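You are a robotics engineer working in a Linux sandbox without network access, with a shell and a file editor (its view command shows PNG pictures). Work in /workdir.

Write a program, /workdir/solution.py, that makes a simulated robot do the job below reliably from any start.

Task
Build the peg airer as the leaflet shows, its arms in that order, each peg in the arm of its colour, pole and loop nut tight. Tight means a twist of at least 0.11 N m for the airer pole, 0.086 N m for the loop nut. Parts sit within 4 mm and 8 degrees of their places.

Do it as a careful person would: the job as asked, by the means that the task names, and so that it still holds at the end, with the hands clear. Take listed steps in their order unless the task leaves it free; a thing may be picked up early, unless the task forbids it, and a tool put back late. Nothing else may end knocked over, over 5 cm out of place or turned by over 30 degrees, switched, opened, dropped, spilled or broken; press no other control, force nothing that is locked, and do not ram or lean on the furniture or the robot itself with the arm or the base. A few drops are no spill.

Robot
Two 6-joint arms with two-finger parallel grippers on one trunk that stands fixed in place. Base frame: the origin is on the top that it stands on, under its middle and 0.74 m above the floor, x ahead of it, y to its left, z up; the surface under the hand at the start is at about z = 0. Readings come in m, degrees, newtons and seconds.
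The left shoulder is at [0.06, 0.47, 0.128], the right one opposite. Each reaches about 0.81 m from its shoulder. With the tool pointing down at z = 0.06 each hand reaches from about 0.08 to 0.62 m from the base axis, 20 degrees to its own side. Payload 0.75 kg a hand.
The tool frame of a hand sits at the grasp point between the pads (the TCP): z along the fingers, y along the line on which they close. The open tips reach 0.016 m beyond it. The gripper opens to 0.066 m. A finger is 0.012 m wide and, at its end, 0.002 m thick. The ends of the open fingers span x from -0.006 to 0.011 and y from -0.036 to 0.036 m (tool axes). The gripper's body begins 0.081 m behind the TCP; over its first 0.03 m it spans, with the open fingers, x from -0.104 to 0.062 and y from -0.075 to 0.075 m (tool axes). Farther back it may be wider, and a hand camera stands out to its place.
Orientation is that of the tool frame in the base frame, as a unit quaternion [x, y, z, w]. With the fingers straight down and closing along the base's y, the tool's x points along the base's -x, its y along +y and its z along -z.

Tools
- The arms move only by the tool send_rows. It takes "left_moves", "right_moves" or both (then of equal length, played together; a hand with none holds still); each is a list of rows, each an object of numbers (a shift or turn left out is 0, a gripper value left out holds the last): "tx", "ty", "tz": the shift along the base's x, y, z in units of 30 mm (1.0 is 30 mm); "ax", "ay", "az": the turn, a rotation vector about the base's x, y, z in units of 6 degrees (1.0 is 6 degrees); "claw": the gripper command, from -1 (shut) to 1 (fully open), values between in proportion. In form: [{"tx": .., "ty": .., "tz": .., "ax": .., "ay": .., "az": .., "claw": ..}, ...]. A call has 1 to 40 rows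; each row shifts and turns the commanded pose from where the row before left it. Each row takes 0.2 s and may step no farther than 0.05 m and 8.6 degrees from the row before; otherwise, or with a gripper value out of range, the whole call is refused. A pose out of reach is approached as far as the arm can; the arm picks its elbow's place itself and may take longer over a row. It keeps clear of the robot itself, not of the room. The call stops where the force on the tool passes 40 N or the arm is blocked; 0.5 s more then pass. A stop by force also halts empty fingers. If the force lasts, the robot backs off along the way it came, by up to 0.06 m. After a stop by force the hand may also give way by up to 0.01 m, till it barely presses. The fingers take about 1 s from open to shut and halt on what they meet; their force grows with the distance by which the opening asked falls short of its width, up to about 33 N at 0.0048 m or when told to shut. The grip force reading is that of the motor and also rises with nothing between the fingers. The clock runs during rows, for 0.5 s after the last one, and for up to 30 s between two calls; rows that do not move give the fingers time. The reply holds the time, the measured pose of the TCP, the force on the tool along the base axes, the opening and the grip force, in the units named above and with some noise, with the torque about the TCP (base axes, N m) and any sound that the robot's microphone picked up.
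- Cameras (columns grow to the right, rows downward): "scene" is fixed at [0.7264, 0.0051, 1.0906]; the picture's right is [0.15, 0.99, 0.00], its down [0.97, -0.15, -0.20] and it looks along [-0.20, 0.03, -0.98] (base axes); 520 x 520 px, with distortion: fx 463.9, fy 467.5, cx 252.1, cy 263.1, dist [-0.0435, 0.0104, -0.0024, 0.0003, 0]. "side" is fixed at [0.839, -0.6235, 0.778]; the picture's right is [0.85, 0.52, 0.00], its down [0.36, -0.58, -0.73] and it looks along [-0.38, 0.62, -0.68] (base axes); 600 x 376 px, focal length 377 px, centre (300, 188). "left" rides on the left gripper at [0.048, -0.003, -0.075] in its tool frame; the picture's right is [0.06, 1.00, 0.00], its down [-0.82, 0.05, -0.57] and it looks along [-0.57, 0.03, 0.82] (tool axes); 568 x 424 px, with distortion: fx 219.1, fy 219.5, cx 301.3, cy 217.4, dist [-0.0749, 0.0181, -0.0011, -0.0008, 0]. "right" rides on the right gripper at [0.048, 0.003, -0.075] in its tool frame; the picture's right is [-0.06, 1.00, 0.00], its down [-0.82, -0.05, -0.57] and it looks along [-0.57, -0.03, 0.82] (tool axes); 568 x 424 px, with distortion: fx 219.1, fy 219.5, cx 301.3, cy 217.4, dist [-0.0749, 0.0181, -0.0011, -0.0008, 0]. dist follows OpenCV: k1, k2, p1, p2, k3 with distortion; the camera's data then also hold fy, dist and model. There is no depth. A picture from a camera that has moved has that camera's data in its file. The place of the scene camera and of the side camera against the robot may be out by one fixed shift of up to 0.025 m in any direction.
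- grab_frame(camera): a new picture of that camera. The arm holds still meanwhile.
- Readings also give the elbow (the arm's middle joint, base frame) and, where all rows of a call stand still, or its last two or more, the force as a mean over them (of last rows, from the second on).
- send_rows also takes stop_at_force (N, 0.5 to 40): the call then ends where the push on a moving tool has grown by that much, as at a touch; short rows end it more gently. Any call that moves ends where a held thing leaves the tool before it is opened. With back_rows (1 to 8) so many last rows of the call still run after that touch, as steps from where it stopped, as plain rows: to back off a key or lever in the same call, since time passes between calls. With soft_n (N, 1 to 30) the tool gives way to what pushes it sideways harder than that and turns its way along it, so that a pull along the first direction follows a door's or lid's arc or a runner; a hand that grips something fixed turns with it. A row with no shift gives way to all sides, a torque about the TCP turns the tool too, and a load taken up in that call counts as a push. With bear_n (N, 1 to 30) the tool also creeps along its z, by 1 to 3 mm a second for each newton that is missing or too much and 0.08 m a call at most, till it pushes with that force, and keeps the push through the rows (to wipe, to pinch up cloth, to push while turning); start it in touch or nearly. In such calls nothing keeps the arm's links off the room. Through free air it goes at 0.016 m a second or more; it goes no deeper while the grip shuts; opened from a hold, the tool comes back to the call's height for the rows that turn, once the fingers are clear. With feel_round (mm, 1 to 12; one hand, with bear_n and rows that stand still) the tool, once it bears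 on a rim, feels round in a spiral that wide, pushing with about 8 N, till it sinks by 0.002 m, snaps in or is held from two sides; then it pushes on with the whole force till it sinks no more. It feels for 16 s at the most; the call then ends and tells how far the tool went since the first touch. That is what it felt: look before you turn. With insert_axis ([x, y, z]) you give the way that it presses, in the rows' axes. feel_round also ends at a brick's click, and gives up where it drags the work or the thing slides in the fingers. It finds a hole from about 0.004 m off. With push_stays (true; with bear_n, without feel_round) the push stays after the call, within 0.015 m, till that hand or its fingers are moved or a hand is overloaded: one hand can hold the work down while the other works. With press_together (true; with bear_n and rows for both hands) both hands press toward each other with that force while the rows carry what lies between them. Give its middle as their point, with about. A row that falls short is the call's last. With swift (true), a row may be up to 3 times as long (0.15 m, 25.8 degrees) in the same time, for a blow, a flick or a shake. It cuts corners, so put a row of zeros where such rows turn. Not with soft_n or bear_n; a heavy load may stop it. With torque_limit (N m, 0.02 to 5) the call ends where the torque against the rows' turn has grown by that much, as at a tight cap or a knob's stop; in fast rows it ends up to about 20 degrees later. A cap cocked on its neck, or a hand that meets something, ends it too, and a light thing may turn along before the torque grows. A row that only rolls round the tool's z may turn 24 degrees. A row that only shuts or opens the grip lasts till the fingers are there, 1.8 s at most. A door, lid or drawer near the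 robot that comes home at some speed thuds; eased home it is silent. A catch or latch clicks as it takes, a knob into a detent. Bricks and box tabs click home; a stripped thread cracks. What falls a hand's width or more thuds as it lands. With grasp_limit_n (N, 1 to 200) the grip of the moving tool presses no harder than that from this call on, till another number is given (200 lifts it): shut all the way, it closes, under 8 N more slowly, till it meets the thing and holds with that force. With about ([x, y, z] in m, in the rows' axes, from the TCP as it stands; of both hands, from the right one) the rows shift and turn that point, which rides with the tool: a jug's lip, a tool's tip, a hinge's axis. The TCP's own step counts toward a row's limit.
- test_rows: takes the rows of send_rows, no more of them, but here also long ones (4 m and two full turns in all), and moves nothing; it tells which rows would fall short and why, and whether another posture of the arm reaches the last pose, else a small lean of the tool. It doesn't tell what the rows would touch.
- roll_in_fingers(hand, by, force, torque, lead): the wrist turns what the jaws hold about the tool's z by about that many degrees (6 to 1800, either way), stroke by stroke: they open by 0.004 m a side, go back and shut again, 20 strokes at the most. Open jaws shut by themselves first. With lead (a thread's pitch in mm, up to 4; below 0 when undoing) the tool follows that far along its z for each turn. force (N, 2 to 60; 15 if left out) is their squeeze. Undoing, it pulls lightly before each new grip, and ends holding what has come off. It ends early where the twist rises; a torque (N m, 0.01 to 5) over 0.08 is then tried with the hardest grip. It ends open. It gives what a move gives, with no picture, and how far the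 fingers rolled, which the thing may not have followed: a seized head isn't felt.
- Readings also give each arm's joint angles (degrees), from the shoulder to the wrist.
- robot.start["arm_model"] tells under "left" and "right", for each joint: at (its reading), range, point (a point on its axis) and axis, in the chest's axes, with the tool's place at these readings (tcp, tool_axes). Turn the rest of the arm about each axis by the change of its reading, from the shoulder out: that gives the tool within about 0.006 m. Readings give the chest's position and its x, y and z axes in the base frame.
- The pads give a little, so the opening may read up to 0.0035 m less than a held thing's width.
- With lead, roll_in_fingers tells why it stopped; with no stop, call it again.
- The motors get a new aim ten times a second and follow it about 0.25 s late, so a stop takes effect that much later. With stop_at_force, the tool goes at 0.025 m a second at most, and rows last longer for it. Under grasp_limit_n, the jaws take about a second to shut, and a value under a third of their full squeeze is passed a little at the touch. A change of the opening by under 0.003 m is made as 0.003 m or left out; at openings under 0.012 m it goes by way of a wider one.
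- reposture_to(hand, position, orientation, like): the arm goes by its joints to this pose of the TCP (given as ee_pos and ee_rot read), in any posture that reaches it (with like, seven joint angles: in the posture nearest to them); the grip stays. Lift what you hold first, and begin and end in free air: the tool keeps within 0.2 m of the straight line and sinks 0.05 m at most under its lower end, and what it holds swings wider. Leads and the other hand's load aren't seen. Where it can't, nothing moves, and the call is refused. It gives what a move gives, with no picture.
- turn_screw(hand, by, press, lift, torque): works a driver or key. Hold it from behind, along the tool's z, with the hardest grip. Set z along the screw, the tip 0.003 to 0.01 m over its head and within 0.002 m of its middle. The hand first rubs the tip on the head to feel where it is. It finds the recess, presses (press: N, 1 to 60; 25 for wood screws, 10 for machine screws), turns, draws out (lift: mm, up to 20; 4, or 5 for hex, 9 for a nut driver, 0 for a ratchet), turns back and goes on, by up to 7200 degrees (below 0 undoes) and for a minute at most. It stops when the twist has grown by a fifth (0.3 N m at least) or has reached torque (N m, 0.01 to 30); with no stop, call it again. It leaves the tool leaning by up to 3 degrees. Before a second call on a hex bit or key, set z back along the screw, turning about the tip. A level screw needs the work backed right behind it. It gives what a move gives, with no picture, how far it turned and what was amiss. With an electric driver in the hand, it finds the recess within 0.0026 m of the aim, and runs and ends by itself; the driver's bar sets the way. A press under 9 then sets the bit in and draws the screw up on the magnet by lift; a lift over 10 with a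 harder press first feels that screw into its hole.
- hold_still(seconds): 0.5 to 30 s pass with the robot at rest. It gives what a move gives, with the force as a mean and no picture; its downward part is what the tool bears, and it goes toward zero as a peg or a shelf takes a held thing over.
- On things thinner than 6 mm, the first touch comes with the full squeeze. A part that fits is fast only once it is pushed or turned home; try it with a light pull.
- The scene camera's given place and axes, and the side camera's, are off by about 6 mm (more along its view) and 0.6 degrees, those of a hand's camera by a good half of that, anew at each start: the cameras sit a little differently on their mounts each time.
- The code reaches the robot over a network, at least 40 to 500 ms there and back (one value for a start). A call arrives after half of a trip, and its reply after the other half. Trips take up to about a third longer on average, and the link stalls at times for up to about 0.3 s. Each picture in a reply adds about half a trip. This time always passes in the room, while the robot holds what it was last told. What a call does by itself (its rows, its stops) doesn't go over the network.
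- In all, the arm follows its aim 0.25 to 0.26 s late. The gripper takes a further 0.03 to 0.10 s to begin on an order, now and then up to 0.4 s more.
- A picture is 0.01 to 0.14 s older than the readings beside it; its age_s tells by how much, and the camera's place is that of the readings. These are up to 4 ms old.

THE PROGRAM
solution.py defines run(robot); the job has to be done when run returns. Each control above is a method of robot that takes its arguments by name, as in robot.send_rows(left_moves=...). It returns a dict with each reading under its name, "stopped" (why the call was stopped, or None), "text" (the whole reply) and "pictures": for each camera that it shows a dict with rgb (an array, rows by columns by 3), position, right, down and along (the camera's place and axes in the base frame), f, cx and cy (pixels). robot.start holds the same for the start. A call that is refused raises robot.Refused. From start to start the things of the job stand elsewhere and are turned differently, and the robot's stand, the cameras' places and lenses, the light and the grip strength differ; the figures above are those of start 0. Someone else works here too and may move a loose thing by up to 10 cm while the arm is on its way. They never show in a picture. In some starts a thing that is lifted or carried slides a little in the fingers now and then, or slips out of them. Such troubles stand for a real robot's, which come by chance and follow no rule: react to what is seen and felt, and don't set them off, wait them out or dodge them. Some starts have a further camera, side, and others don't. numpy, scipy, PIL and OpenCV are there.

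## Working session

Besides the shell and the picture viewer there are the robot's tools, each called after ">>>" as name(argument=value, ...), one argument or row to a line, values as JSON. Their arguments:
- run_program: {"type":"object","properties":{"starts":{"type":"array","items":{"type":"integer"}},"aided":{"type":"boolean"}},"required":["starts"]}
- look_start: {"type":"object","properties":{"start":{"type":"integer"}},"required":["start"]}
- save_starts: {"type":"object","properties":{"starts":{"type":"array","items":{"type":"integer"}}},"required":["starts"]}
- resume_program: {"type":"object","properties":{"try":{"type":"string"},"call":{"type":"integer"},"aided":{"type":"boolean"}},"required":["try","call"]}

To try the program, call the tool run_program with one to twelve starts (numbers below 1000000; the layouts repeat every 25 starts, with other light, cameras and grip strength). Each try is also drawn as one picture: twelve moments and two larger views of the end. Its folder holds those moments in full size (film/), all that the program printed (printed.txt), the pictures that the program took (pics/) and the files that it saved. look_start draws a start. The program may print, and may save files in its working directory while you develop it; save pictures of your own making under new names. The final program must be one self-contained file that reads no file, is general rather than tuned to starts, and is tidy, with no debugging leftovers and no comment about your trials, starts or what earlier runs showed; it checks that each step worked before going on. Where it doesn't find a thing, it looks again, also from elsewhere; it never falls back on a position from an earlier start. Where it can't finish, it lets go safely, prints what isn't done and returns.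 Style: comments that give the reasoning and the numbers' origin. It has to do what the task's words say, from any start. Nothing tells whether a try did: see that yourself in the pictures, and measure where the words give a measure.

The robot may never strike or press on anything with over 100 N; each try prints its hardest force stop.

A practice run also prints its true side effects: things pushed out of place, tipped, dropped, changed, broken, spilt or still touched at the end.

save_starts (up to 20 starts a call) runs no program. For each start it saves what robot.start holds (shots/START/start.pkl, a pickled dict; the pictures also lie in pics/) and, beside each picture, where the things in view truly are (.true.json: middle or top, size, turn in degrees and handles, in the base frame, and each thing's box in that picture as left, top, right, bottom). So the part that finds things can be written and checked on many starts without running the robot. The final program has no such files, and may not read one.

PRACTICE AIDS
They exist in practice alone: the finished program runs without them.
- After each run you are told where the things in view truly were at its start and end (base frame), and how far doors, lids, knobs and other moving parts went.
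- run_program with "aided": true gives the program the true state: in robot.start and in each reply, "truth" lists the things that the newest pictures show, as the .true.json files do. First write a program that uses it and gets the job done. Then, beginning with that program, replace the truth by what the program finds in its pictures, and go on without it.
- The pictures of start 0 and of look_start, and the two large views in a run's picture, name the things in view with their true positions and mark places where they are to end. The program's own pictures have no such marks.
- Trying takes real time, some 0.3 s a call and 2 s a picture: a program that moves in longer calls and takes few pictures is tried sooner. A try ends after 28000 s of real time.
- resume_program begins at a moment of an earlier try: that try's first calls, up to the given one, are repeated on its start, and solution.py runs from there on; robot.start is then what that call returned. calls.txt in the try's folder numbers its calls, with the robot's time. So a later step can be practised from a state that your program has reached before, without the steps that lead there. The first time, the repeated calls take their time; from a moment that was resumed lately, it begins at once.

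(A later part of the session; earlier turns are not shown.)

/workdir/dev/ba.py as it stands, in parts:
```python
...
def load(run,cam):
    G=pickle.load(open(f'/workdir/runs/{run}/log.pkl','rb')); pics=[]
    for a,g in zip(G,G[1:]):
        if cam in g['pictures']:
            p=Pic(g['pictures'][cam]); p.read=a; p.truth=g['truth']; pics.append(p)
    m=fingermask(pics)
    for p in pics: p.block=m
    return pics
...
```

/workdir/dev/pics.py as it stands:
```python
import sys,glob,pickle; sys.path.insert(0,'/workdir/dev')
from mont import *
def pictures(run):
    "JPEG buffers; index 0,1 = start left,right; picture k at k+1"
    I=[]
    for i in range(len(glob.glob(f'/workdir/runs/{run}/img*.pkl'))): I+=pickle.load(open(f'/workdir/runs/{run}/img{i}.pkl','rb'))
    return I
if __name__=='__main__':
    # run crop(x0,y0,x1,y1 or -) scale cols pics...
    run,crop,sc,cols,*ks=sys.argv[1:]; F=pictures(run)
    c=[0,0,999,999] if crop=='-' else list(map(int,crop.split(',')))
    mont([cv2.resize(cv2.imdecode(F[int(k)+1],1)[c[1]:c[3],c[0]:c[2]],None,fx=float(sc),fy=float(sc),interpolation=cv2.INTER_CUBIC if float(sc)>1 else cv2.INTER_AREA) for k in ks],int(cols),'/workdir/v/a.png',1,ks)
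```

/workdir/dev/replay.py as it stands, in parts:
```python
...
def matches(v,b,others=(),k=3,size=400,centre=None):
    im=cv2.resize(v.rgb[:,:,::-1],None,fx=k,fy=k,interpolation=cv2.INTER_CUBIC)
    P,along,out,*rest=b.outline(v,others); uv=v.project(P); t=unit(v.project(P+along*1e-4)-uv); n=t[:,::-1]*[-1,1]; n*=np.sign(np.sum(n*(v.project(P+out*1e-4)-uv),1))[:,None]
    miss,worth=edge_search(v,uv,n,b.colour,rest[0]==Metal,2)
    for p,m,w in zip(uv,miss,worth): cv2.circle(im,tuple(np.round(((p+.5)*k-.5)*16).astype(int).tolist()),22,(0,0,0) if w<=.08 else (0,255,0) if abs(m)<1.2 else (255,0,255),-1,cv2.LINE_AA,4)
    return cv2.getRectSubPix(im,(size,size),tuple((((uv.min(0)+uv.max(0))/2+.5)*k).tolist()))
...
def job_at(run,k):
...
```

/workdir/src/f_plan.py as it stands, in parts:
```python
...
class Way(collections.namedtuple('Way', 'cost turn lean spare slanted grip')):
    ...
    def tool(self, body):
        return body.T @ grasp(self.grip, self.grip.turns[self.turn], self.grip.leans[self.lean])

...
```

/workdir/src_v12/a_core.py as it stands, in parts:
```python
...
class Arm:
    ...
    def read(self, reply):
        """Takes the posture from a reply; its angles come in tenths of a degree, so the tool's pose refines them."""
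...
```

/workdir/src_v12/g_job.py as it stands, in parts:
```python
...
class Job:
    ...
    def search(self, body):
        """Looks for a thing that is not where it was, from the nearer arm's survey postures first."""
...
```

View /workdir/v/b.png

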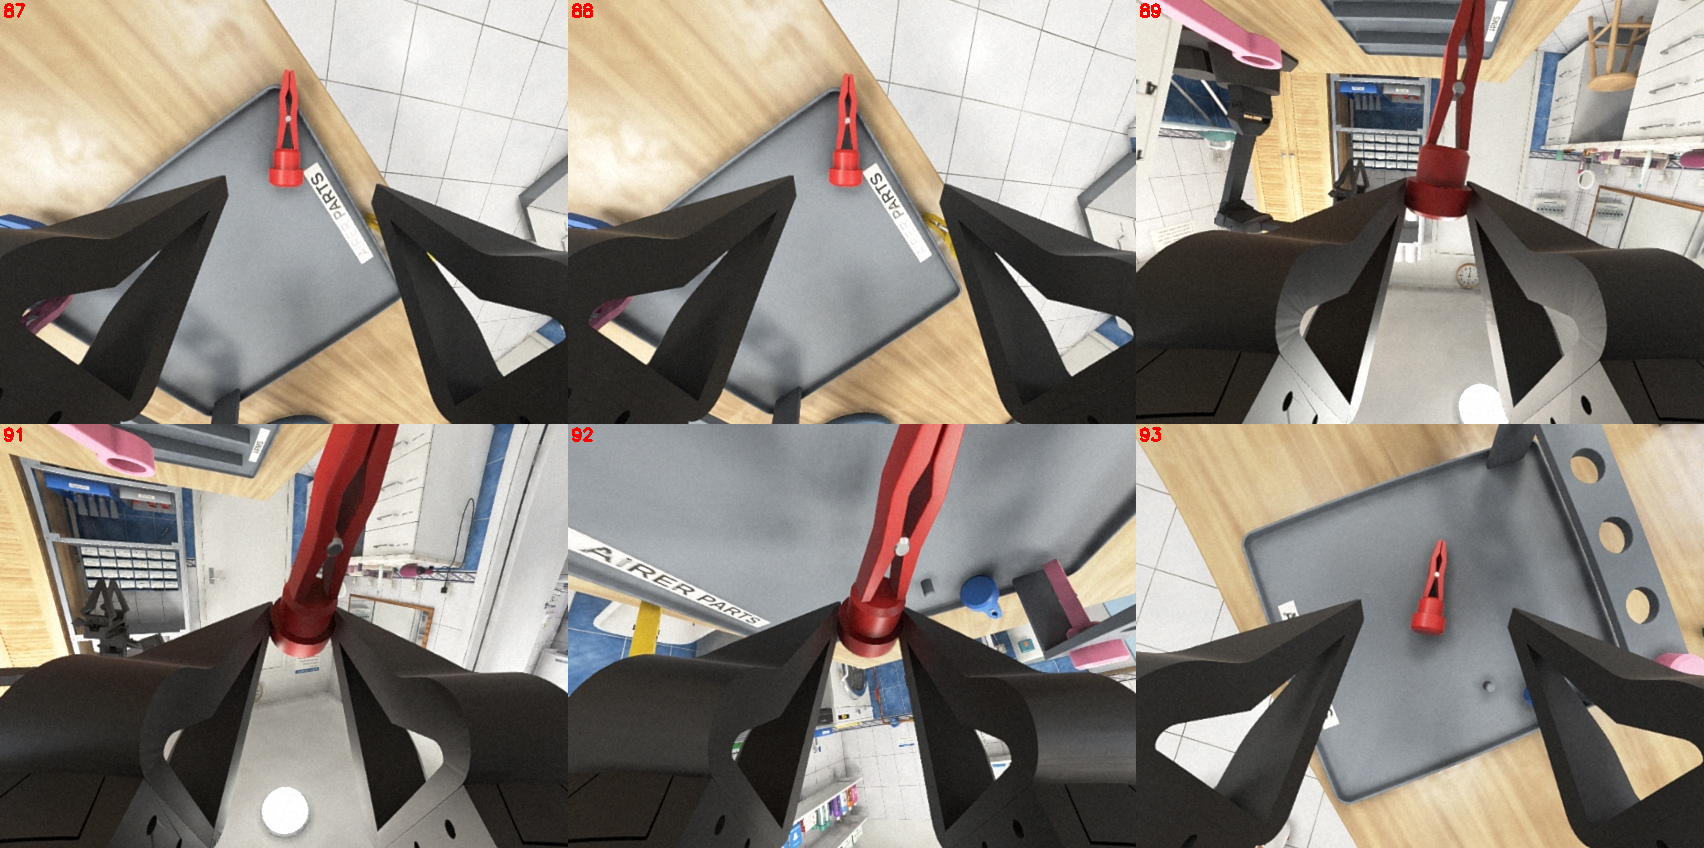

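View /workdir/v/a.png

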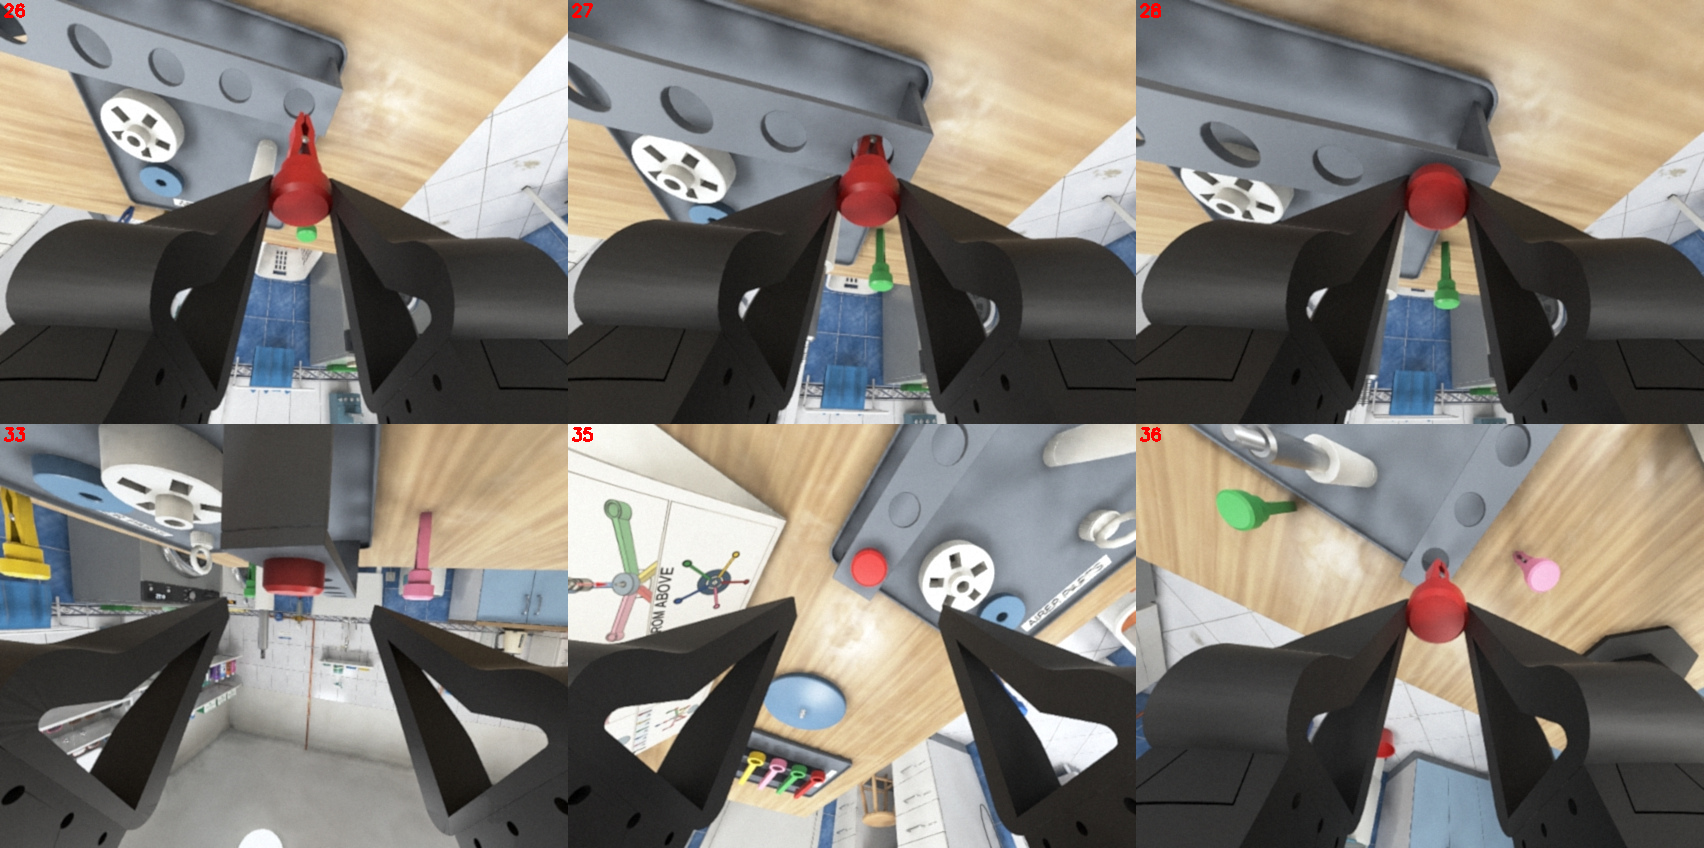

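```bash
cd /workdir; sed -n 111,400p src/f_plan.py
```

```text
        links = np.delete(np.linspace(bends[:-1], bends[1:], 8), [2, 5], 1).reshape(-1, 3)
        P.append(np.r_[apply(T, hand), links])
    return np.array(P), np.repeat([0, 5 * MM, 40 * MM], [2 * len(FINGER), len(HOUSING), len(links)])


class Limb:
    """An arm as an obstacle for the other one."""

    def __init__(self, arm, path, spare=0.02):
        P, radius = spheres(arm, path, OPEN)
        self.T, self.points, self.radius = frame(), P.reshape(-1, 3), np.tile(radius, len(P)) + spare
        self.tree = KDTree(self.points)

    def distance(self, P):
        distance, nearest = self.tree.query(P)
        return distance - self.radius[nearest]


class Scene:
    """What is on the table, and how to move among it. Lenient plans accept closer shaves, as a last resort."""

    def __init__(self):
        self.things = []
        self.shunned = []       # tool frames at which something went wrong; a new try keeps off them
        self.rack = None        # the parts tray, with its rack for five pegs
        self.table = None       # the area that is surely table top: the hull of all that stands on it
        self.canopy = None      # the room that the airer needs

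    def gaps(self, P, radius, skip=None):
        """The least gap of each set of spheres to the table and to each thing, up to 40 mm."""
        gaps = [(P[..., 2] - radius).min(-1)]
        for thing in self.things:
            if thing is not skip:
                corners, margin = apply(thing.T, thing.points), 0.04 + radius[:, None]
                near = np.all((P > corners.min(0) - margin) & (P < corners.max(0) + margin), -1)
                distance = np.ones(near.shape)
                distance[near] = thing.distance(P[near])
                gaps.append((distance - radius).min(-1))
        return np.minimum(np.stack(gaps, -1), 0.04)

    def arm_gaps(self, arm, path, width):
        return self.gaps(*spheres(arm, path, width), arm.load)

    def body_gaps(self, body, poses):
        return self.gaps(np.array([apply(T, body.points) for T in poses]), np.zeros(len(body.points)), body)

    def route(self, arm, goal):
        """A path by the joints to the goal, which lifts the shoulder on the way as far as it takes to pass clear."""
        t = np.linspace(0, 1, 41)[:, None]
        best = 0, None
        for lift, fold in itertools.product((0, 4, 8, 13, 20, 30, 40), (0, 0.8)):
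            path = arm.q + (goal - arm.q) * (t - 0.9 * np.sin(2 * np.pi * t) / (2 * np.pi))
            path += np.sin(np.pi * t) * [0, -lift, np.clip(135 - path[20, 2], 0, fold * lift), 0, 0, 0]
            gaps = self.arm_gaps(arm, path, arm.width)
            if arm.load:
                gaps = np.minimum(gaps, self.body_gaps(arm.load, [arm.tool(q) @ arm.held for q in path]))
            # Ask for 25 mm of air, but near either end only for what the hand has there.
            needed = np.clip(np.minimum(gaps[0] + 0.08 * t, gaps[-1] + 0.08 * (1 - t)), MM, 0.025)
            room = np.min(1 + (gaps - needed)[2:-2] / np.maximum(needed[2:-2], 5 * MM))
            best = max(best, (room, path), key=first)
            if room > 0.85:
                break
        if best[1] is None:
            note('  route', arm.q, goal, gaps.min(0) / MM, gaps.argmin(0))
            raise Trouble(f'the {arm.name} arm has no clear way')
        return best[1]

    def costs(self, arm, tools, retreats, width, lenient=False):
        """How awkward each tool frame is to come to and leave; infinite where it cannot be done."""
        tips = np.concatenate(fingers(FINGER[:4], width))
        paths = [approach(arm, T, retreat, lenient) if T[2, 2] < 0.1 and apply(T, tips)[:, 2].min() > -MM else None
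                 for T, retreat in zip(tools, retreats)]
        reached = [k for k, path in enumerate(paths) if path]
        costs = np.full(len(paths), np.inf)
        if reached:
            q = np.array([paths[k] for k in reached])
            gaps = self.arm_gaps(arm, q.reshape(-1, 6), width).reshape(len(q), 4, -1).min(1)
            # Rolls near their ends, a stretched elbow and a straight wrist make the hand less exact.
            strain = (q[..., 3] / 200) ** 2 + (q[..., 5] / 250) ** 4
            strain += ((np.maximum([52, 40] - q[..., [2, 4]], 0) / [15, 30]) ** 2).sum(-1)
            crowding = 3 * np.exp(-gaps / (6 * MM)).sum(1)
            costs[reached] = np.where(gaps.min(1) > (-4 * MM if lenient else MM), strain.max(1) + crowding, np.inf)
            for k, T in itertools.product(reached, self.shunned):
                distance, angle = apart(tools[k], T)
                costs[k] += 3 * (distance < 0.1) * max(1 - angle / 25, 0)
        return costs

    @contextlib.contextmanager
    def imagining(self, absent=(), present=()):
        """The scene without some of its things and with some others."""
        real = self.things
        self.things = [thing for thing in real if thing not in absent] + list(present)
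        try:
            yield
        finally:
            self.things = real

    def grasps(self, arm, grip, pose, spare, slanted=False, lenient=False):
        """The cost of each grasp, by turn and lean, on a body in that pose."""
        tools = [pose @ grasp(grip, turn, lean) for turn in grip.turns for lean in grip.leans]
        retreats = [grip.rise * (-T[:3, 2] if slanted else Z) for T in tools]
        costs = self.costs(arm, tools, retreats, grip.width + 2 * spare, lenient)
        # Nothing but the body may come between the fingertips as they shut.
        shut, reached = np.concatenate(fingers(FINGER[:12], grip.width + 4 * MM)), np.flatnonzero(costs < np.inf)
        if len(reached):
            gaps = self.gaps(np.array([apply(tools[k], shut) for k in reached]), np.zeros(len(shut)))
            costs[reached[gaps.min(1) < -MM]] = np.inf
        return costs.reshape(-1, len(grip.leans))

    def lifts(self, body, retreat):
        """Whether the body comes free along the retreat; what it stands or hangs in only lets it go straight up."""
        gaps = self.body_gaps(body, [shifted(body.T, retreat * share) for share in np.linspace(0, 1, 26)])
        return np.all((gaps[0] < -2 * MM) & (body.T[2, 2] > 0.98 and norm(retreat[:2]) == 0) | (gaps[5:] > -MM))

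    def picks(self, arm, body, grip, lenient=False):
        """Each way to take the body up from where it is."""
        ways = []
        for spare, slanted in [(8 * MM, False), (4 * MM, False), (5 * MM, True)]:
            if not ways if slanted else self.lifts(body, grip.rise * Z):
                costs = self.grasps(arm, grip, body.T, spare, slanted, lenient) + (spare < 8 * MM)
                for i, j in np.argwhere(costs < np.inf):
                    way = Way(costs[i, j], i, j, spare, slanted, grip)
                    if not slanted or self.lifts(body, way.retreat(body)):
                        ways.append(way)
        return ways

    def puts(self, arm, body, grip, pose, rise):
        """The cost, by the grasp's turn and lean, of letting go in that pose or in one that looks alike."""
        period = PERIOD[body.kind]
        turns = grip.turns if period == 360 else ALL_ROUND
        with self.imagining([body]):
            costs = self.grasps(arm, grip._replace(turns=turns, rise=rise), shifted(pose, 6 * MM * Z), 4 * MM)
        return np.array([costs[abs(wrap(np.array(turns) - turn, period)) <= 6].min(0) for turn in grip.turns])

    def holes(self):
        """The poses of pegs that hang in the rack, whose holes are 43 mm apart."""
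        return [self.rack.T @ frame(np.array([-103, 43 * k, 9.5]) * MM) for k in range(-2, 3)]

    def free_holes(self, peg):
        """Those in which the peg would touch nothing but the rack."""
        return [T for T in self.holes() if np.sum(self.body_gaps(peg, [T]) < 4 * MM) == 1]

    def free_places(self, body, arms, rest):
        """Poses in which the body can rest on the table or a tray, the roomiest places first."""
        def distance(P):
            return np.min([thing.distance(P) for thing in self.things if thing is not body], 0)

        corners = apply(rest, body.points)
        rest = shifted(rest, -(corners.min(0) + corners.max(0)) / 2 * [1, 1, 0])
        radius = min(np.ptp(corners, axis=0)[:2].max() / 2 + 0.012, 0.05)
        patch = np.concatenate([circle(24) * r for r in np.linspace(0, radius, 6)])
        P = np.array(list(itertools.product(np.arange(0.28, 0.7, 0.02), np.arange(-0.6, 0.6, 0.02), (0, 4 * MM))))
        # A place has level ground under it, nothing on it, and is well outside the airer.
        on_table = self.table.find_simplex((P[:, None] + patch)[..., :2]).min(1) >= 0
        borne = (P[:, 2] == 0) | (distance(P[:, None] + patch - MM * Z).max(1) < 0)
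        empty = distance(P[:, None] + np.r_[patch + MM * Z, patch + 0.015 * Z]).min(1) > 0
        P = P[on_table & borne & empty & (norm(P - self.canopy.T[:3, 3]) > 0.22)]
        headroom = distance(P[:, None] + np.outer(np.arange(0.09, 0.3, 0.04), Z)).min(1)
        P, worth = P[headroom > 0.03], headroom[headroom > 0.03]
        # A hand can lean most freely about 0.45 m from its shoulder.
        for arm in arms:
            worth -= 2 * (norm((P - arm.shoulder)[:, :2]) - 0.45) ** 2
        for _ in range(8):
            if len(P):
                best = P[worth.argmax()]
                poses = [frame(best, rz(turn)) @ rest for turn in range(0, 360, 30)]
                shadows = [apply(T, body.points) * [1, 1, 0] + (best[2] + 2 * MM) * Z for T in poses]
                yield [T for T, S in zip(poses, shadows)
                       if distance(S).min() > MM and self.table.find_simplex(S[:, :2]).min() >= 0]
                P, worth = P[norm(P - best) > 0.06], worth[norm(P - best) > 0.06]

    def mounts(self, arm, body, goal, rise):
        """For each grip that will do for setting the body in, the cost by the grasp's turn and lean."""
        def poor_view(leans):
            liked, within = LIKED_LEAN[body.kind]
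            # At a lean of about -33 degrees the camera looks straight down a peg, whose head then hides the ring.
            return ((leans - liked) / within) ** 2 + 6 * (body.kind == 'peg') * (abs(leans + 33) < 20)

        return [(grip, self.puts(arm, body, grip, goal, rise) + poor_view(np.array(grip.leans)) + grip.drawback)
                for grip in GRIPS[body.kind] if grip.drawback < np.inf]

    def wanted(self, arm, body, goal, rise):
        """The grips, with their costs, that a loose part has to be taken by."""
        return LIFTS if body.kind == 'arm' and body.T[2, 2] < 0.8 else self.mounts(arm, body, goal, rise)

    def plan(self, arms, body, goal, rise, lenient=False):
        """How to take the body so that the first arm can set it in at goal: (arm, way, where to put it down first)."""
        mounts = self.wanted(arms[0], body, goal, rise)
        cost, way = min((cheapest(self.picks(arms[0], body, grip, lenient), then) for grip, then in mounts), key=first)
        if cost < np.inf:
            note('  direct', body, cost, way.grip.leans[way.lean], way[3:5], way.grip.drawback, lenient)
            return arms[0], way, None
        return self.detour(arms, body, mounts, rise, lenient)

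    def retake(self, arm, body, mounts):
        """The least cost of taking an imagined body for one of the mounts."""
        with self.imagining(present=[body]):
            return min(np.min(self.grasps(arm, grip, body.T, 8 * MM) + then) for grip, then in mounts)

    def detour(self, arms, body, mounts, rise, lenient=False):
        """How to move the body to where the first arm can take it for one of the mounts: (arm, way, pose), or None.

        Pegs go into the rack if they can. The search ends at a good enough cost, and grows less choosy as it goes on.
        """
        # A peg that stands on its tip topples at a touch, so it is given a wide berth.
        standing = [peg for peg in self.things if peg.kind == 'peg' and peg.T[2, 3] < 3 * MM and peg.T[2, 2] > 0.9]
        berths = [Body('berth', None, peg.T) for peg in standing if peg is not body and not lenient]
        rests = STOPS[body.kind][:1 if body.kind == 'peg' else None]
        if body.kind == 'arm':
            # Close over the table the hand has no room to roll a bar onto another face.
            rests = [max(rests, key=lambda rest: rest[2, :3] @ body.T[2, :3])]
        for arm, grip in itertools.product(arms, GRIPS[body.kind]):
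            ways = self.picks(arm, body, grip, lenient)
            if not ways:
                continue
            best, enough = (np.inf, None, None), 10
            with self.imagining([body], [self.canopy, *berths]):
                holes = self.free_holes(body) if grip is GRIPS['peg'][0] else []
                places = [self.free_places(body, {arm, arms[0]}, rest) for rest in rests]
                for stops in itertools.chain([holes], *places):
                    for stop in stops:
                        cost, way = cheapest(ways, self.mounts(arm, body, stop, rise)[0][1] if stops is holes else
                                             self.puts(arm, body, grip, stop, 0.04))
                        if cost < best[0]:
                            cost += self.retake(arms[0], Body(body.kind, body.colour, stop), mounts)
                            best = min(best, (cost, way, stop), key=first)
                    if best[0] < enough:
                        break
                    enough += 0.5
            if best[0] < np.inf:
                note('  via', body, best[2][:3, 3] / MM, best[2][2, 2], best[0], grip.leans[best[1].lean], grip.width, grip.short, lenient)
                return arm, *best[1:]

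    def meeting(self, giver, mounts):
        """The giver's tool frame and the other hand's way, for passing a load over so that it suits one of the mounts.

        The hands meet midway between the arms, a bar's length above the pole.
        """
        body, best = giver.load, (np.inf, None, None)
        for turn, pitch, roll in itertools.product(range(0, 360, 30), range(-75, 76, 30), range(0, 360, 30)):
            pose = frame([0.42, 0, 0.32], rz(turn) @ ry(pitch) @ rx(roll)) @ frame(-body.points.mean(0))
            T = pose @ inv(giver.held)
            retreat = -giver.grip.rise * T[:3, 2]
            cost = self.costs(giver, [T], [retreat], OPEN)[0]
            if cost < best[0]:
                offered = Body(body.kind, body.colour, pose), Limb(giver, approach(giver, T, retreat), 0.012)
                with self.imagining([body], offered):
                    for grip, then in mounts:
                        costs = cost + self.grasps(giver.other, grip, pose, 10 * MM, True) + then
                        way = Way(costs.min(), *np.unravel_index(costs.argmin(), costs.shape), 10 * MM, True, grip)
                        best = min(best, (way.cost, T, way), key=first)
        if best[0] == np.inf:
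            raise Trouble(f'the {body} cannot be handed over')
        note('  meet', giver.name, best[0], giver.joints(best[1]), best[2].grip.leans[best[2].lean], best[2].grip.pose[0, 3] / MM)
        return best[1:]

    def presses(self, arms, pegs, homes):
        """The cost, and each arm's tool frame and retreat, for holding two pegs by their heads at the same time."""
        total, chosen, limbs = 0, [], []
        ways = np.array(list(itertools.product(range(0, 360, 15), range(5, 66, 10))))
        for arm, peg, home in zip(arms, pegs, homes):
            tools = [frame(apply(home, HEAD), pointing(*way)) @ frame(-PAD) for way in ways]
            retreats = [0.055 * unit(Z - 2 * T[:3, 2]) for T in tools]
            with self.imagining([peg], limbs):
                costs = self.costs(arm, tools, retreats, 38 * MM) + ((ways[:, 1] - 25) / 25) ** 2
            if costs.min() == np.inf:
                return np.inf, None
            total += costs.min()
            chosen.append((tools[costs.argmin()], retreats[costs.argmin()]))
            limbs.append(Limb(arm, approach(arm, *chosen[-1])))
        return total, chosen

    def work_spot(self, arms, leaflet, trays):
        """Where to build: the left hand must reach straight down onto the nut, which it can within 0.53 m of its
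        shoulder.

        The spot is as near to the right arm as that allows, with the foot off the trays and the pegs' tips off the
        leaflet.
        """
        P = np.array(list(itertools.product(np.arange(0.3, 0.55, 3 * MM), np.arange(-0.1, 0.25, 3 * MM), [0])))
        rim = P[:, None] + circle(48) * 0.068 + 3 * MM * Z
        tips = P[:, None] + circle(48) * 0.155 + 0.083 * Z
        P = P[np.min([apply(inv(leaflet.T), tips)[..., 2]] + [tray.distance(rim) for tray in trays], (0, 2)) > 4 * MM]
        left, right = [norm((P - arm.shoulder)[:, :2]) for arm in arms]
        return P[np.argmin(right + 5 * np.maximum(left - 0.53, 0))]
```

```bash
cd /workdir; grep -n -B4 -A1 TROUBLE runs/051_start614/log.txt | cut -c1-150 | head -44; grep -n -B10 -A9 TROUBLE runs/051_start617/log.txt | cut -c1-170;  sed -n '184,193p;234,243p;323,328p' runs/051_start619/log.txt | cut -c1-170
```

```text
298-942 c633 p86 mount yellow peg
299-942 c633 p86 via yellow peg [540. 361.9 11. ] 0.09 12.24 120 0.01 0 False
300-977 c635 p87 refit yellow peg 0.79  87 [ 1.3 0.3 -0.1 -0.1 1.1 0.1] | err [0.3, -0.0, 2.4] tilt 88/83
301-981 c638 p87 settle 1 [-0.1 -0.8 -1.6]
302:982 c639 p87 TROUBLE the fingers missed the yellow peg
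303-986 c642 p87 mount yellow peg
304-986 c642 p87 via yellow peg [540. 361.9 11. ] 0.09 14.92 120 0.01 0 False
305-1018 c645 p88 refit yellow peg 0.8  89 [-0.3 1.1 -0. 0.1 -1.6 0.7] | err [0.1, 0.1, 2.4] tilt 86/82
306-1026 c651 p88 settle 4 [-1. -1. 0.5]
307:1027 c652 p88 TROUBLE the fingers missed the yellow peg
308-1031 c655 p88 mount yellow peg
309-1031 c655 p88 via yellow peg [540. 361.9 11. ] 0.09 17.99 120 0.01 0 False
310-1065 c658 p89 refit yellow peg 0.77  87 [ 0.2 -1.7 -0.1 0.1 -0. -1.3] | err [0.3, 0.4, 2.3] tilt 86/82
311-1068 c660 p89 settle 0 [-0.41 -0.29 -0.02]
312:1069 c661 p89 TROUBLE the fingers missed the yellow peg
313-1073 c664 p89 mount yellow peg
314-1073 c664 p89 via yellow peg [540. 361.9 11. ] 0.09 20.84 120 0.01 0 False
315-1107 c667 p90 refit yellow peg 0.8  87 [ 0.3 -0.28 -0.09 0.05 -0.37 -0.21] | err [0.6, 0.1, 2.2] tilt 86/82
316-1110 c669 p90 settle 0 [ 0.4 -0.5 1.9]
317:1111 c670 p90 TROUBLE the fingers missed the yellow peg
318-1115 c673 p90 mount yellow peg
285-1099 c660 p86 refit red peg 0.92  90 [-1.4 -6.9 0.1 0.8 -0. 4.3] | err [0.5, -1.7, -4.1] tilt 84/83
286-1099 c660 p86 direct red peg 7.64 48 (0.008, False) 1 False
287-1108 c662 p87 refit red peg 0.83  180 [-0.1 0.4 1.2 0.5 0. 0. ] | err [0.4, -1.3, -3.1] tilt 84/83
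288-1116 c668 p87 settle 4 [ 0.9 0.9 -1.6]
289-1117 c669 p87 grip red peg 24.5
290-1127 c673 p88 refit red peg 0.32  69 [ 0.8 0.7 1.3 -1.2 -7. 1.2] | err [2.3, -8.9, -1.7] tilt 7/7
291-1127 c673 p88 refit red peg 0.45 [19, -4, -4, 1, 0, 11, 0, 7, 1] 71 [ 0.3 1. -0.9 -1.6 0.3 1.6] | err [2.3, -8.9, -1.7] tilt 7/7
292-1127 c673 p88 refit red arm 0.7 [22, -14, 9, 12, -11] 39 [ 0.83 -0.02 0.55 -0.03 -0. -0. ] | err [0.9, -1.5, 0.5] tilt 0/0
293-1132 c676 p89 refit red peg 0.4  62 [ 1.1 0.8 -1.1 -1.2 1. 1.2] | err [3.3, -7.7, -2.3] tilt 4/9
294-1132 c676 p89 refit red arm 0.42 [17, -25, 9, 7, -17] 74 [-0.7 1.4 0.2 -0. -0.1 -0.1] | err [0.0, 0.5, 1.0] tilt 0/1
295:1136 c678 p89 TROUBLE the left hand is held up
296-1139 c680 p89 mount red peg
297-1146 c682 p90 refit red peg 0.22  58 [-3. 0.3 -1.8 -0.2 -2.6 0.2] | err [-11.4, 2.1, -7.2] tilt 2/29
298-1146 c682 p90 refit red peg 0.48 [1, -10, -14, -17, 11, 1, 4, -3, -17, -10, -6, 3] 58 [ 2. -0.3 0.9 0.1 -45.5 -0.1] | err [11.6, -13.0, 1.1] tilt 45/29
299:1146 c682 p90 TROUBLE the red peg has swung in the fingers
300-1162 c686 p91 refit red peg 0.45  62 [ 0.45 0.02 -0.18 -0.03 -0.25 0. ] | err [4.7, 11.1, -10.5] tilt 0/17
301-1162 c686 p91 refit red peg 0.45 [17, 2, -5, -6, 3, -2, 8, -4, -13] 62 [ 0.44 -0.12 -0.5 -0.03 -0.25 -0.03] | err [4.7, 11.1, -10.5] tilt 0/17
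302-1162 c686 p91 refit grey parts tray 0.37  111 [-4.4 -2.3 -0. 0. 0. -0. ] | err [3.4, -0.7, 0.2] tilt 0/0
303-1166 c689 p92 refit red peg 0.39  39 [ 4.1 0. 1. -0. 0.5 -0. ] | err [7.4, 25.2, -26.0] tilt 1/56
304-1166 c689 p92 refit grey parts tray 0.29  211 [-4.7 -2.3 -0. 0. 0. -0.1] | err [15.8, 29.8, 0.2] tilt 0/0
305-1170 c692 p92 settle 2 [-0.79 0.21 0.22]
306-1181 c705 p92 seat 13 [4.9, -1.5, -3.8, -8.7, -16.0, -19.5, -19.5] [[0.0, -0.2, -19.5, 0.0]] floor -9.5
307-1182 c707 p93 refit red peg 0.4  30 [-2.4 -0.1 -1.6 0. -1. -0. ] | err [3.8, 34.6, -40.1] tilt 5/83
308-1182 c707 p93 refit red peg 0.53 [5, -7, -7, 1, 2, 3, 8, 5, 4] 31 [-2.1 -0.4 -1.8 0.1 22.7 -0.1] | err [3.8, 34.6, -40.1] tilt 5/83
--
319-1232 c723 p98 REVIEW pink peg False | err [-0.3, -2.0, -3.5] tilt 0/0
320-1232 c723 p98 direct red peg 5.06 56 (0.008, False) 0 False
321-1259 c726 p99 refit red peg 0.88  88 [ 0.22 0.11 -0.07 0.15 -0.02 -0.13] | err [-0.5, -1.1, -0.1] tilt 83/83
322-1263 c728 p99 settle 0 [0.56 0.07 0.88]
323-1264 c729 p99 grip red peg 24.5
324-1276 c733 p100 refit red peg 0.66  62 [-0.03 0.31 -0.09 -0.25 -0.02 0.35] | err [0.6, -2.6, 0.4] tilt 0/1
325-1276 c733 p100 refit red peg 0.69 [33, -14, -1, 4, 18, 9, -3, 1, -8] 62 [-0.04 0.09 0.04 -0.01 -0.05 0.01] | err [0.6, -2.6, 0.4] tilt 0/1
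326-1276 c733 p100 refit red arm 0.15 [-8, -8, -8, -10, -9] 37 [-0.2 -9.8 0.7 -0. -0. -3. ] | err [-1.0, 15.5, 0.0] tilt 0/0
327-1276 c733 p100 votes -8 6.53 1.0
328-1276 c733 p100 refit airer 0.09 [-9, -16] 74 [-2.5 2.4 0. 0. 0. -4.6] | err [12.2, -20.0, -0.1] tilt 0/0
329:1276 c733 p100 TROUBLE the airer is not where it was
330-1280 c735 p100 SEARCH slate foot | err [-0.1, -1.6, 0.0] tilt 0/0
331-1295 c743 p104 refit grey arm tray 0.72  412 [ 1.7 -2.6 0.1 -0.3 0.1 0.1]
332-1295 c743 p104 refit grey parts tray 0.69  291 [ 1.2 2.2 -0.1 -0. 0. 0.1] | err [1.4, 1.2, -0.1] tilt 0/0
333-1295 c743 p104 refit yellow peg 0.72  157 [-0.37 -0.35 -0.11 -0.03 -0. -0.01] | err [-0.1, -0.7, 0.1] tilt 0/0
334-1295 c743 p104 refit pink peg 0.89  103 [ 0.6 1.1 -0.1 -0. 0. -0. ] | err [0.3, -1.0, -0.6] tilt 0/0
335-1295 c743 p104 votes -20 126.71 5.76
336-1295 c743 p104 refit airer 0.82  1444 [ -0.6 1.3 0. 0. 0. -19.8] | err [-0.7, -1.3, 0.0] tilt 0/0
337-1295 c743 p104 refit red arm 0.9  241 [-0.21 -0.31 -0.98 -0.63 -0.2 0.02] | err [-0.1, -1.4, -0.3] tilt 1/0
338-1295 c743 p104 refit yellow arm 0.88  222 [ 0.4 -0.2 -0.1 -0.2 -1.1 0.6] | err [0.1, -0.9, 0.9] tilt 1/0
947 c473 p77 refit green arm 0.82  83 [ 0.34 0.07 0.72 -0.11 -0.8 -0.07] | err [0.7, -1.2, -0.5] tilt 1/1
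947 c473 p77 refit white hub 0.73  76 [-0.09 -0.67 -0.03 -0.01 -0. 0.06] | err [0.3, -1.2, -0.6] tilt 0/2
948 c475 p78 refit green arm 0.82  82 [ 0.3 0.3 2.2 0.3 -0.8 -0.3] | err [0.7, -1.3, 0.1] tilt 1/2
948 c475 p78 refit white hub 0.85  151 [-0.18 -0.85 -0.07 -0.02 -0. 0.16] | err [0.1, -1.4, -0.7] tilt 0/2
955 c480 p78 settle 4 [-0.5 -0.6 1.1]
967 c492 p78 seat 12 [5.9, -1.0, -2.7, -6.3, -10.9, -15.8] [[-0.3, -0.0, -16.7, 0.0]] floor -17.0
968 c494 p79 refit green arm 0.51  75 [ 1.2 0.3 -1.9 -0. 0.2 0.2] | err [0.4, -3.4, 5.3] tilt 1/6
968 c494 p79 refit green arm 0.67 [29, -2, -3, -3, 3, 30, 3, 2, -4] 74 [-0.7 0. 1.2 -0.1 7.2 0.1] | err [0.4, -2.3, 1.0] tilt 7/6
968 c494 p79 height [-0.1 0.9 10.2] True
968 c494 p79 TROUBLE the green arm did not go in
1146 c584 p90 refit blue arm 0.61  71 [ 1.2 0.3 -1. -0.1 -0.6 0.3] | err [-0.2, -3.7, 6.0] tilt 1/4
1146 c584 p90 refit blue arm 0.68 [31, 1, -2, -1, 0, 33, -1, -6, -4] 71 [ 0.9 0.1 1.8 -0. 6.4 0. ] | err [-0.2, -3.7, 6.0] tilt 1/4
1146 c584 p90 refit white hub 0.75  64 [-0.34 -0.59 -0.02 -0.01 -0. 0.02] | err [0.2, -1.4, -0.6] tilt 0/1
1148 c586 p91 refit blue arm 0.62  72 [ 1.1 0.3 -1.2 -0.1 -0.4 0.4] | err [-0.4, -3.5, 5.3] tilt 1/6
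1148 c586 p91 refit white hub 0.8  128 [-0.38 -0.49 -0.02 -0.01 -0. 0. ] | err [0.1, -1.3, -0.6] tilt 0/1
1150 c587 p91 settle 1 [ 0.6 -0.8 1.2]
1170 c607 p91 seat 20 [5.6, 1.5, -0.5, -5.4, -5.6, -5.6, -9.9, -10.2, -12.2, -15.1] [[-0.1, -0.2, -15.1, 0.0]] floor -17.0
1171 c609 p92 refit blue arm 0.26  82 [ 0.6 0.4 1.4 0.1 6. -0.1] | err [-0.2, -6.8, 9.5] tilt 1/21
1171 c609 p92 refit blue arm 0.76 [6, -4, -3, -7, -4, -6, -6, -7, 11, 32, 8, -4] 82 [-0.8 0.4 0.9 0.1 22.2 -0.1] | err [0.6, -2.2, -0.3] tilt 22/21
1171 c609 p92 TROUBLE the blue arm has swung in the fingers
1412 c743 p112 direct white nut 5.09 10 (0.008, False) 0 False
1421 c745 p113 refit white nut 0.12  52 [ 3.5 -0.4 0. -0. 0. -0.3] | err [-12.0, -4.0, 0.9] tilt 0/0
1421 c745 p113 SEARCH white nut | err [-0.1, 0.6, -0.8] tilt 0/0
1467 c756 p117 refit grey parts tray 0.78  378 [ 2. 0.5 0.4 0.1 -0.1 -0.1] | err [-0.4, -0.0, 0.6] tilt 0/0
1467 c756 p117 refit red peg 0.74  130 [ 2. 1.7 0. -0. 0. -0. ] | err [-0.4, 0.4, -0.4] tilt 0/0
1467 c756 p117 refit yellow peg 0.0  159 [-0.35 -0. -0. 0. -0. -0. ] | err [-47.0, 31.9, 767.8] tilt 0/83
```

```bash
cd /workdir; cat > /tmp/t54.py <<'E'
import glob,re
for f in sorted(glob.glob('runs/04[89]*/log.txt')+glob.glob('runs/05*/log.txt')):
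    L=open(f).read().split('\n')
    for i,l in enumerate(L):
        if ' seat ' in l and any('parts tray' in x for x in L[i-2:i]):
            t=[x for x in L[i-6:i] if 'parts tray' in x][-1]; p=[x for x in L[i-6:i] if 'peg' in x][-1]
            g=lambda x:re.search(r'err (\[.*?\])',x)[1] if 'err' in x else ''
            print(f[5:-8],t.split()[2],t.split()[7],re.search(r'\d+ (\[.*?\])',t)[1],'tray',g(t),'peg',g(p),'seat',l.split()[4],re.search(r'\[\[.*\]\]',l)[0])
E
python3 /tmp/t54.py; cat > /tmp/t55.py <<'E'
exec(open('/workdir/dev/replay.py').read())
note=note_fit=lambda *a:0
I=[]
for run,ks in (('051_start613',(26,27)),('051_start619',(26,27))):
    for k in ks:
        J,v=job_at(run,k); b=J.trays[0]; v.arm.load.T=v.arm.tool(v.q)@v.arm.gripped; b.T=job_at(run,26)[0].trays[0].T
        im=matches(v,b,J.scene.things,k=1.6,size=700); I.append(im[100:600])
cv2.imwrite('v/a.png',np.vstack([np.hstack(I[:2]),np.hstack(I[2:])]))
E
python3 /tmp/t55.py
```

```text
048_start2 p27 0.52 [ 1.4 0.9 0.1 0. -0.1 0.3] tray [0.7, -0.1, 0.2] peg [0.1, -0.4, 0.8] seat 9 [[-0.3, 0.3, -9.9, 0.0]]
048_start2 p31 0.55 [ 1. -1.9 0.1 -0. -0. -0. ] tray [1.7, -0.0, 0.3] peg [-0.1, -0.1, 0.8] seat 8 [[-0.0, -0.4, -10.0, 0.0]]
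048_start503 p27 0.59 [ 2.8 1. 0.1 -0. -0. -0.6] tray [1.4, -1.2, 0.2] peg [-1.7, -0.1, 0.6] seat 13 [[0.1, -0.0, -12.9, 0.0]]
048_start503 p31 0.57 [ 3.9 -1.9 0. 0. -0. 0.7] tray [1.7, -0.0, 0.3] peg [0.3, 0.9, 1.1] seat 8 [[-0.1, -0.3, -11.9, 0.0]]
048_start511 p27 0.52 [ 2.6 -1. 0. -0. -0. 0.1] tray [1.8, -1.9, 0.1] peg [0.8, -0.8, 0.3] seat 8 [[0.4, -0.3, -10.8, 0.0]]
048_start523 p27 0.56 [ 2.9 0.2 0.1 0. -0.1 0.1] tray [2.4, -0.8, 0.2] peg [0.3, 0.6, 0.8] seat 15 [[-0.6, 0.0, -9.7, 0.0]]
048_start551 p27 0.5 [ 2.2 0.6 0. -0. -0. 0.6] tray [1.3, 0.5, 0.1] peg [-0.3, -0.2, -0.4] seat 9 [[-0.0, 0.2, -8.0, 0.0]]
048_start551 p31 0.65 [ 0.6 -4.4 0.1 -0. -0.1 -0.3] tray [0.5, -1.5, 0.3] peg [0.4, -0.1, 0.6] seat 10 [[-0.4, -0.1, -12.6, 0.0]]
048_start551 p35 0.43 [ 0.4 1.7 0.1 0. -0. -0.1] tray [-1.2, 0.0, 0.4] peg [-0.6, -0.9, -0.5] seat 9 [[-0.2, 0.2, -10.6, 0.0]]
048_start9 p27 0.53 [ 2.7 -0.3 -0. 0. -0. 0.1] tray [1.9, -1.2, 0.1] peg [0.2, 0.1, 0.2] seat 8 [[-0.2, 0.0, -10.5, 0.0]]
049_start109 p27 0.52 [ 2.5 0.8 0. -0. -0. -0.2] tray [1.5, -0.5, 0.1] peg [0.6, 0.5, 0.2] seat 8 [[0.7, -0.4, -8.4, 0.0]]
049_start117 p27 0.57 [ 1.5 0. 0. 0. -0. 0.5] tray [0.5, -0.1, 0.1] peg [-0.5, 0.0, 1.0] seat 17 [[0.2, 0.3, -11.2, 0.0]]
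049_start117 p31 0.57 [ 0.8 -1.3 0. -0. -0. 0.3] tray [1.5, 1.2, 0.1] peg [-0.8, -1.0, 1.0] seat 9 [[0.7, -0.2, -11.0, 0.0]]
050_start600 p27 0.65 [ 0.4 1.2 0.1 -0. -0.1 -0.2] tray [0.7, 0.5, 0.2] peg [0.2, -0.2, 1.2] seat 8 [[-0.3, 0.1, -9.6, 0.0]]
050_start600 p99 0.49 [-3.1 -0.6 0. 0. -0. -0.1] tray [-0.3, -1.2, 0.3] peg [-14.7, -13.5, -11.1] seat 9 [[-0.2, 0.1, -11.2, 0.0]]
050_start600 p142 0.42 [-0.68 0.43 -0.02 -0. -0. 0.04] tray [-0.6, 1.4, 1.0] peg [1.7, 7.5, 0.6] seat 9 [[-0.5, -0.1, -9.0, 0.0]]
050_start601 p27 0.46 [ 1.3 0.6 0.1 0. -0. -0.1] tray [0.9, -0.5, 0.1] peg [1.1, 0.1, 0.0] seat 9 [[-0.2, 0.1, -11.6, 0.0]]
050_start601 p31 0.72 [-1.2 -4.8 0.1 -0. -0. 0.3] tray [0.1, -1.7, 0.3] peg [0.2, 0.6, 1.1] seat 8 [[0.8, -0.2, -10.6, 0.0]]
050_start601 p35 0.54 [ 0.4 1.8 0.1 0. -0. 0.2] tray [-1.4, 0.4, 0.4] peg [-0.8, 0.2, 0.1] seat 8 [[-0.2, 0.2, -9.9, 0.0]]
050_start602 p27 0.59 [ 1.9 0.5 0.1 -0. -0.1 0.5] tray [0.1, 0.3, 0.2] peg [-1.5, 0.3, -0.1] seat 9 [[1.0, -0.1, -12.0, 0.0]]
050_start602 p31 0.42 [-0.5 1.6 -0. 0. -0. -0.3] tray [-1.2, -0.6, 0.2] peg [-0.7, 0.2, 0.5] seat 10 [[0.2, -0.4, -12.6, 0.0]]
050_start603 p27 0.51 [ 1.7 1.6 0.1 -0. -0. -0.2] tray [0.9, 0.4, 0.2] peg [0.1, 0.3, 0.5] seat 8 [[-0.3, -0.0, -9.6, 0.0]]
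050_start603 p31 0.55 [ 2.4 -0.3 0. 0. -0. 0.2] tray [2.1, 1.5, 0.2] peg [0.2, 0.1, 0.9] seat 17 [[-0.4, 0.4, -9.1, 0.0]]
050_start604 p27 0.33 [ 1.2 0.5 0. -0. -0. 0. ] tray [-0.4, -1.4, 0.0] peg [-0.7, -0.2, 0.2] seat 9 [[0.0, 0.1, -9.3, 0.0]]
050_start605 p27 0.57 [ 2.7 1.6 0.1 -0.1 -0. -0.8] tray [0.7, -0.2, 0.2] peg [2.1, 0.7, -1.0] seat 10 [[0.6, -0.1, -12.5, 0.0]]
050_start605 p31 0.47 [ 2.7 -3.6 0.1 -0. -0. 1. ] tray [0.4, -0.1, 0.4] peg [-0.4, 0.7, -0.1] seat 9 [[0.5, -0.2, -10.9, 0.0]]
050_start606 p27 0.8 [ 2.9 -0.2 0.1 -0. -0.1 -0.1] tray [1.7, -1.8, 0.2] peg [1.2, -1.1, 0.9] seat 7 [[0.2, -0.1, -8.0, 0.0]]
050_start606 p33 0.56 [ 3.2 1.3 0.1 -0. -0.1 -0.4] tray [1.8, -0.2, 0.4] peg [1.3, -0.2, -0.0] seat 9 [[-0.4, 0.1, -9.6, 0.0]]
050_start609 p27 0.7 [ 3.8 -0.5 0. -0. -0. -0.1] tray [2.8, -1.5, 0.1] peg [0.9, -0.2, -0.0] seat 12 [[-0.2, -0.4, -11.8, 0.0]]
050_start611 p27 0.61 [ 2. 0.7 0.1 -0. -0. 0.2] tray [1.7, -0.1, 0.2] peg [-0.9, -0.7, 0.0] seat 10 [[0.9, -0.1, -12.2, 0.0]]
051_start612 p27 0.59 [ 0.82 -0.3 0.04 0.01 -0.03 0.29] tray [0.5, -0.8, 0.1] peg [-0.5, -0.3, 0.2] seat 10 [[0.1, -0.3, -12.4, 0.0]]
051_start613 p27 0.5 [ 2.6 0.7 0.1 -0.1 -0. -0.5] tray [1.5, -0.5, 0.2] peg [0.2, 0.1, 1.1] seat 15 [[0.7, -0.6, -10.6, 0.0]]
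051_start615 p27 0.72 [ 0.83 0.72 0.04 -0.02 -0.04 0.19] tray [0.3, -0.4, 0.1] peg [-0.5, -0.3, 1.1] seat 10 [[0.3, -0.3, -11.3, 0.0]]
051_start617 p27 0.54 [ 2.1 -0.8 0.1 0.1 -0. 0.4] tray [0.8, -0.2, 0.2] peg [-0.1, -0.4, 0.1] seat 8 [[0.3, -0.1, -9.5, 0.0]]
051_start617 p92 0.29 [-4.7 -2.3 -0. 0. 0. -0.1] tray [15.8, 29.8, 0.2] peg [7.4, 25.2, -26.0] seat 13 [[0.0, -0.2, -19.5, 0.0]]
051_start619 p27 0.53 [ 3.2 1. 0.1 -0. -0. -0.9] tray [1.1, 0.0, 0.2] peg [-0.4, 0.2, 0.9] seat 23 [[-0.6, 0.1, -7.5, 0.0]]
051_start619 p31 0.49 [ 3.9 1.8 -0. 0. -0. -0.1] tray [-0.9, 0.7, 0.2] peg [-0.5, -0.3, 0.2] seat 8 [[-0.3, 0.1, -9.0, 0.0]]
051_start619 p37 0.73 [ 2.3 2.5 0. -0. 0. 0.2] tray [-2.3, 1.6, 0.2] peg [-1.5, 0.1, 0.7] seat 9 [[-0.3, -0.1, -12.9, 0.0]]
051_start621 p27 0.5 [ 1.9 1.3 0.1 -0.1 -0. -0.5] tray [-0.0, -0.3, 0.2] peg [-0.0, -0.0, 1.0] seat 8 [[-0.5, -0.0, -8.3, 0.0]]
051_start621 p31 0.47 [ 3.9 -1.5 0.1 0. -0.1 0.8] tray [1.3, 1.7, 0.4] peg [-0.6, -1.0, 0.4] seat 8 [[-0.2, -0.0, -9.1, 0.0]]
051_start622 p27 0.42 [ 2.5 1.4 0.1 -0.1 -0. -0.8] tray [-0.3, 0.2, 0.3] peg [1.0, 0.2, 0.8] seat 9 [[0.1, 0.2, -10.5, 0.0]]
051_start623 p27 0.52 [ 1.1 0. 0. 0. -0. 0.2] tray [1.7, -0.4, 0.1] peg [-0.2, 0.7, 0.6] seat 10 [[0.0, -0.0, -11.8, 0.0]]
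```

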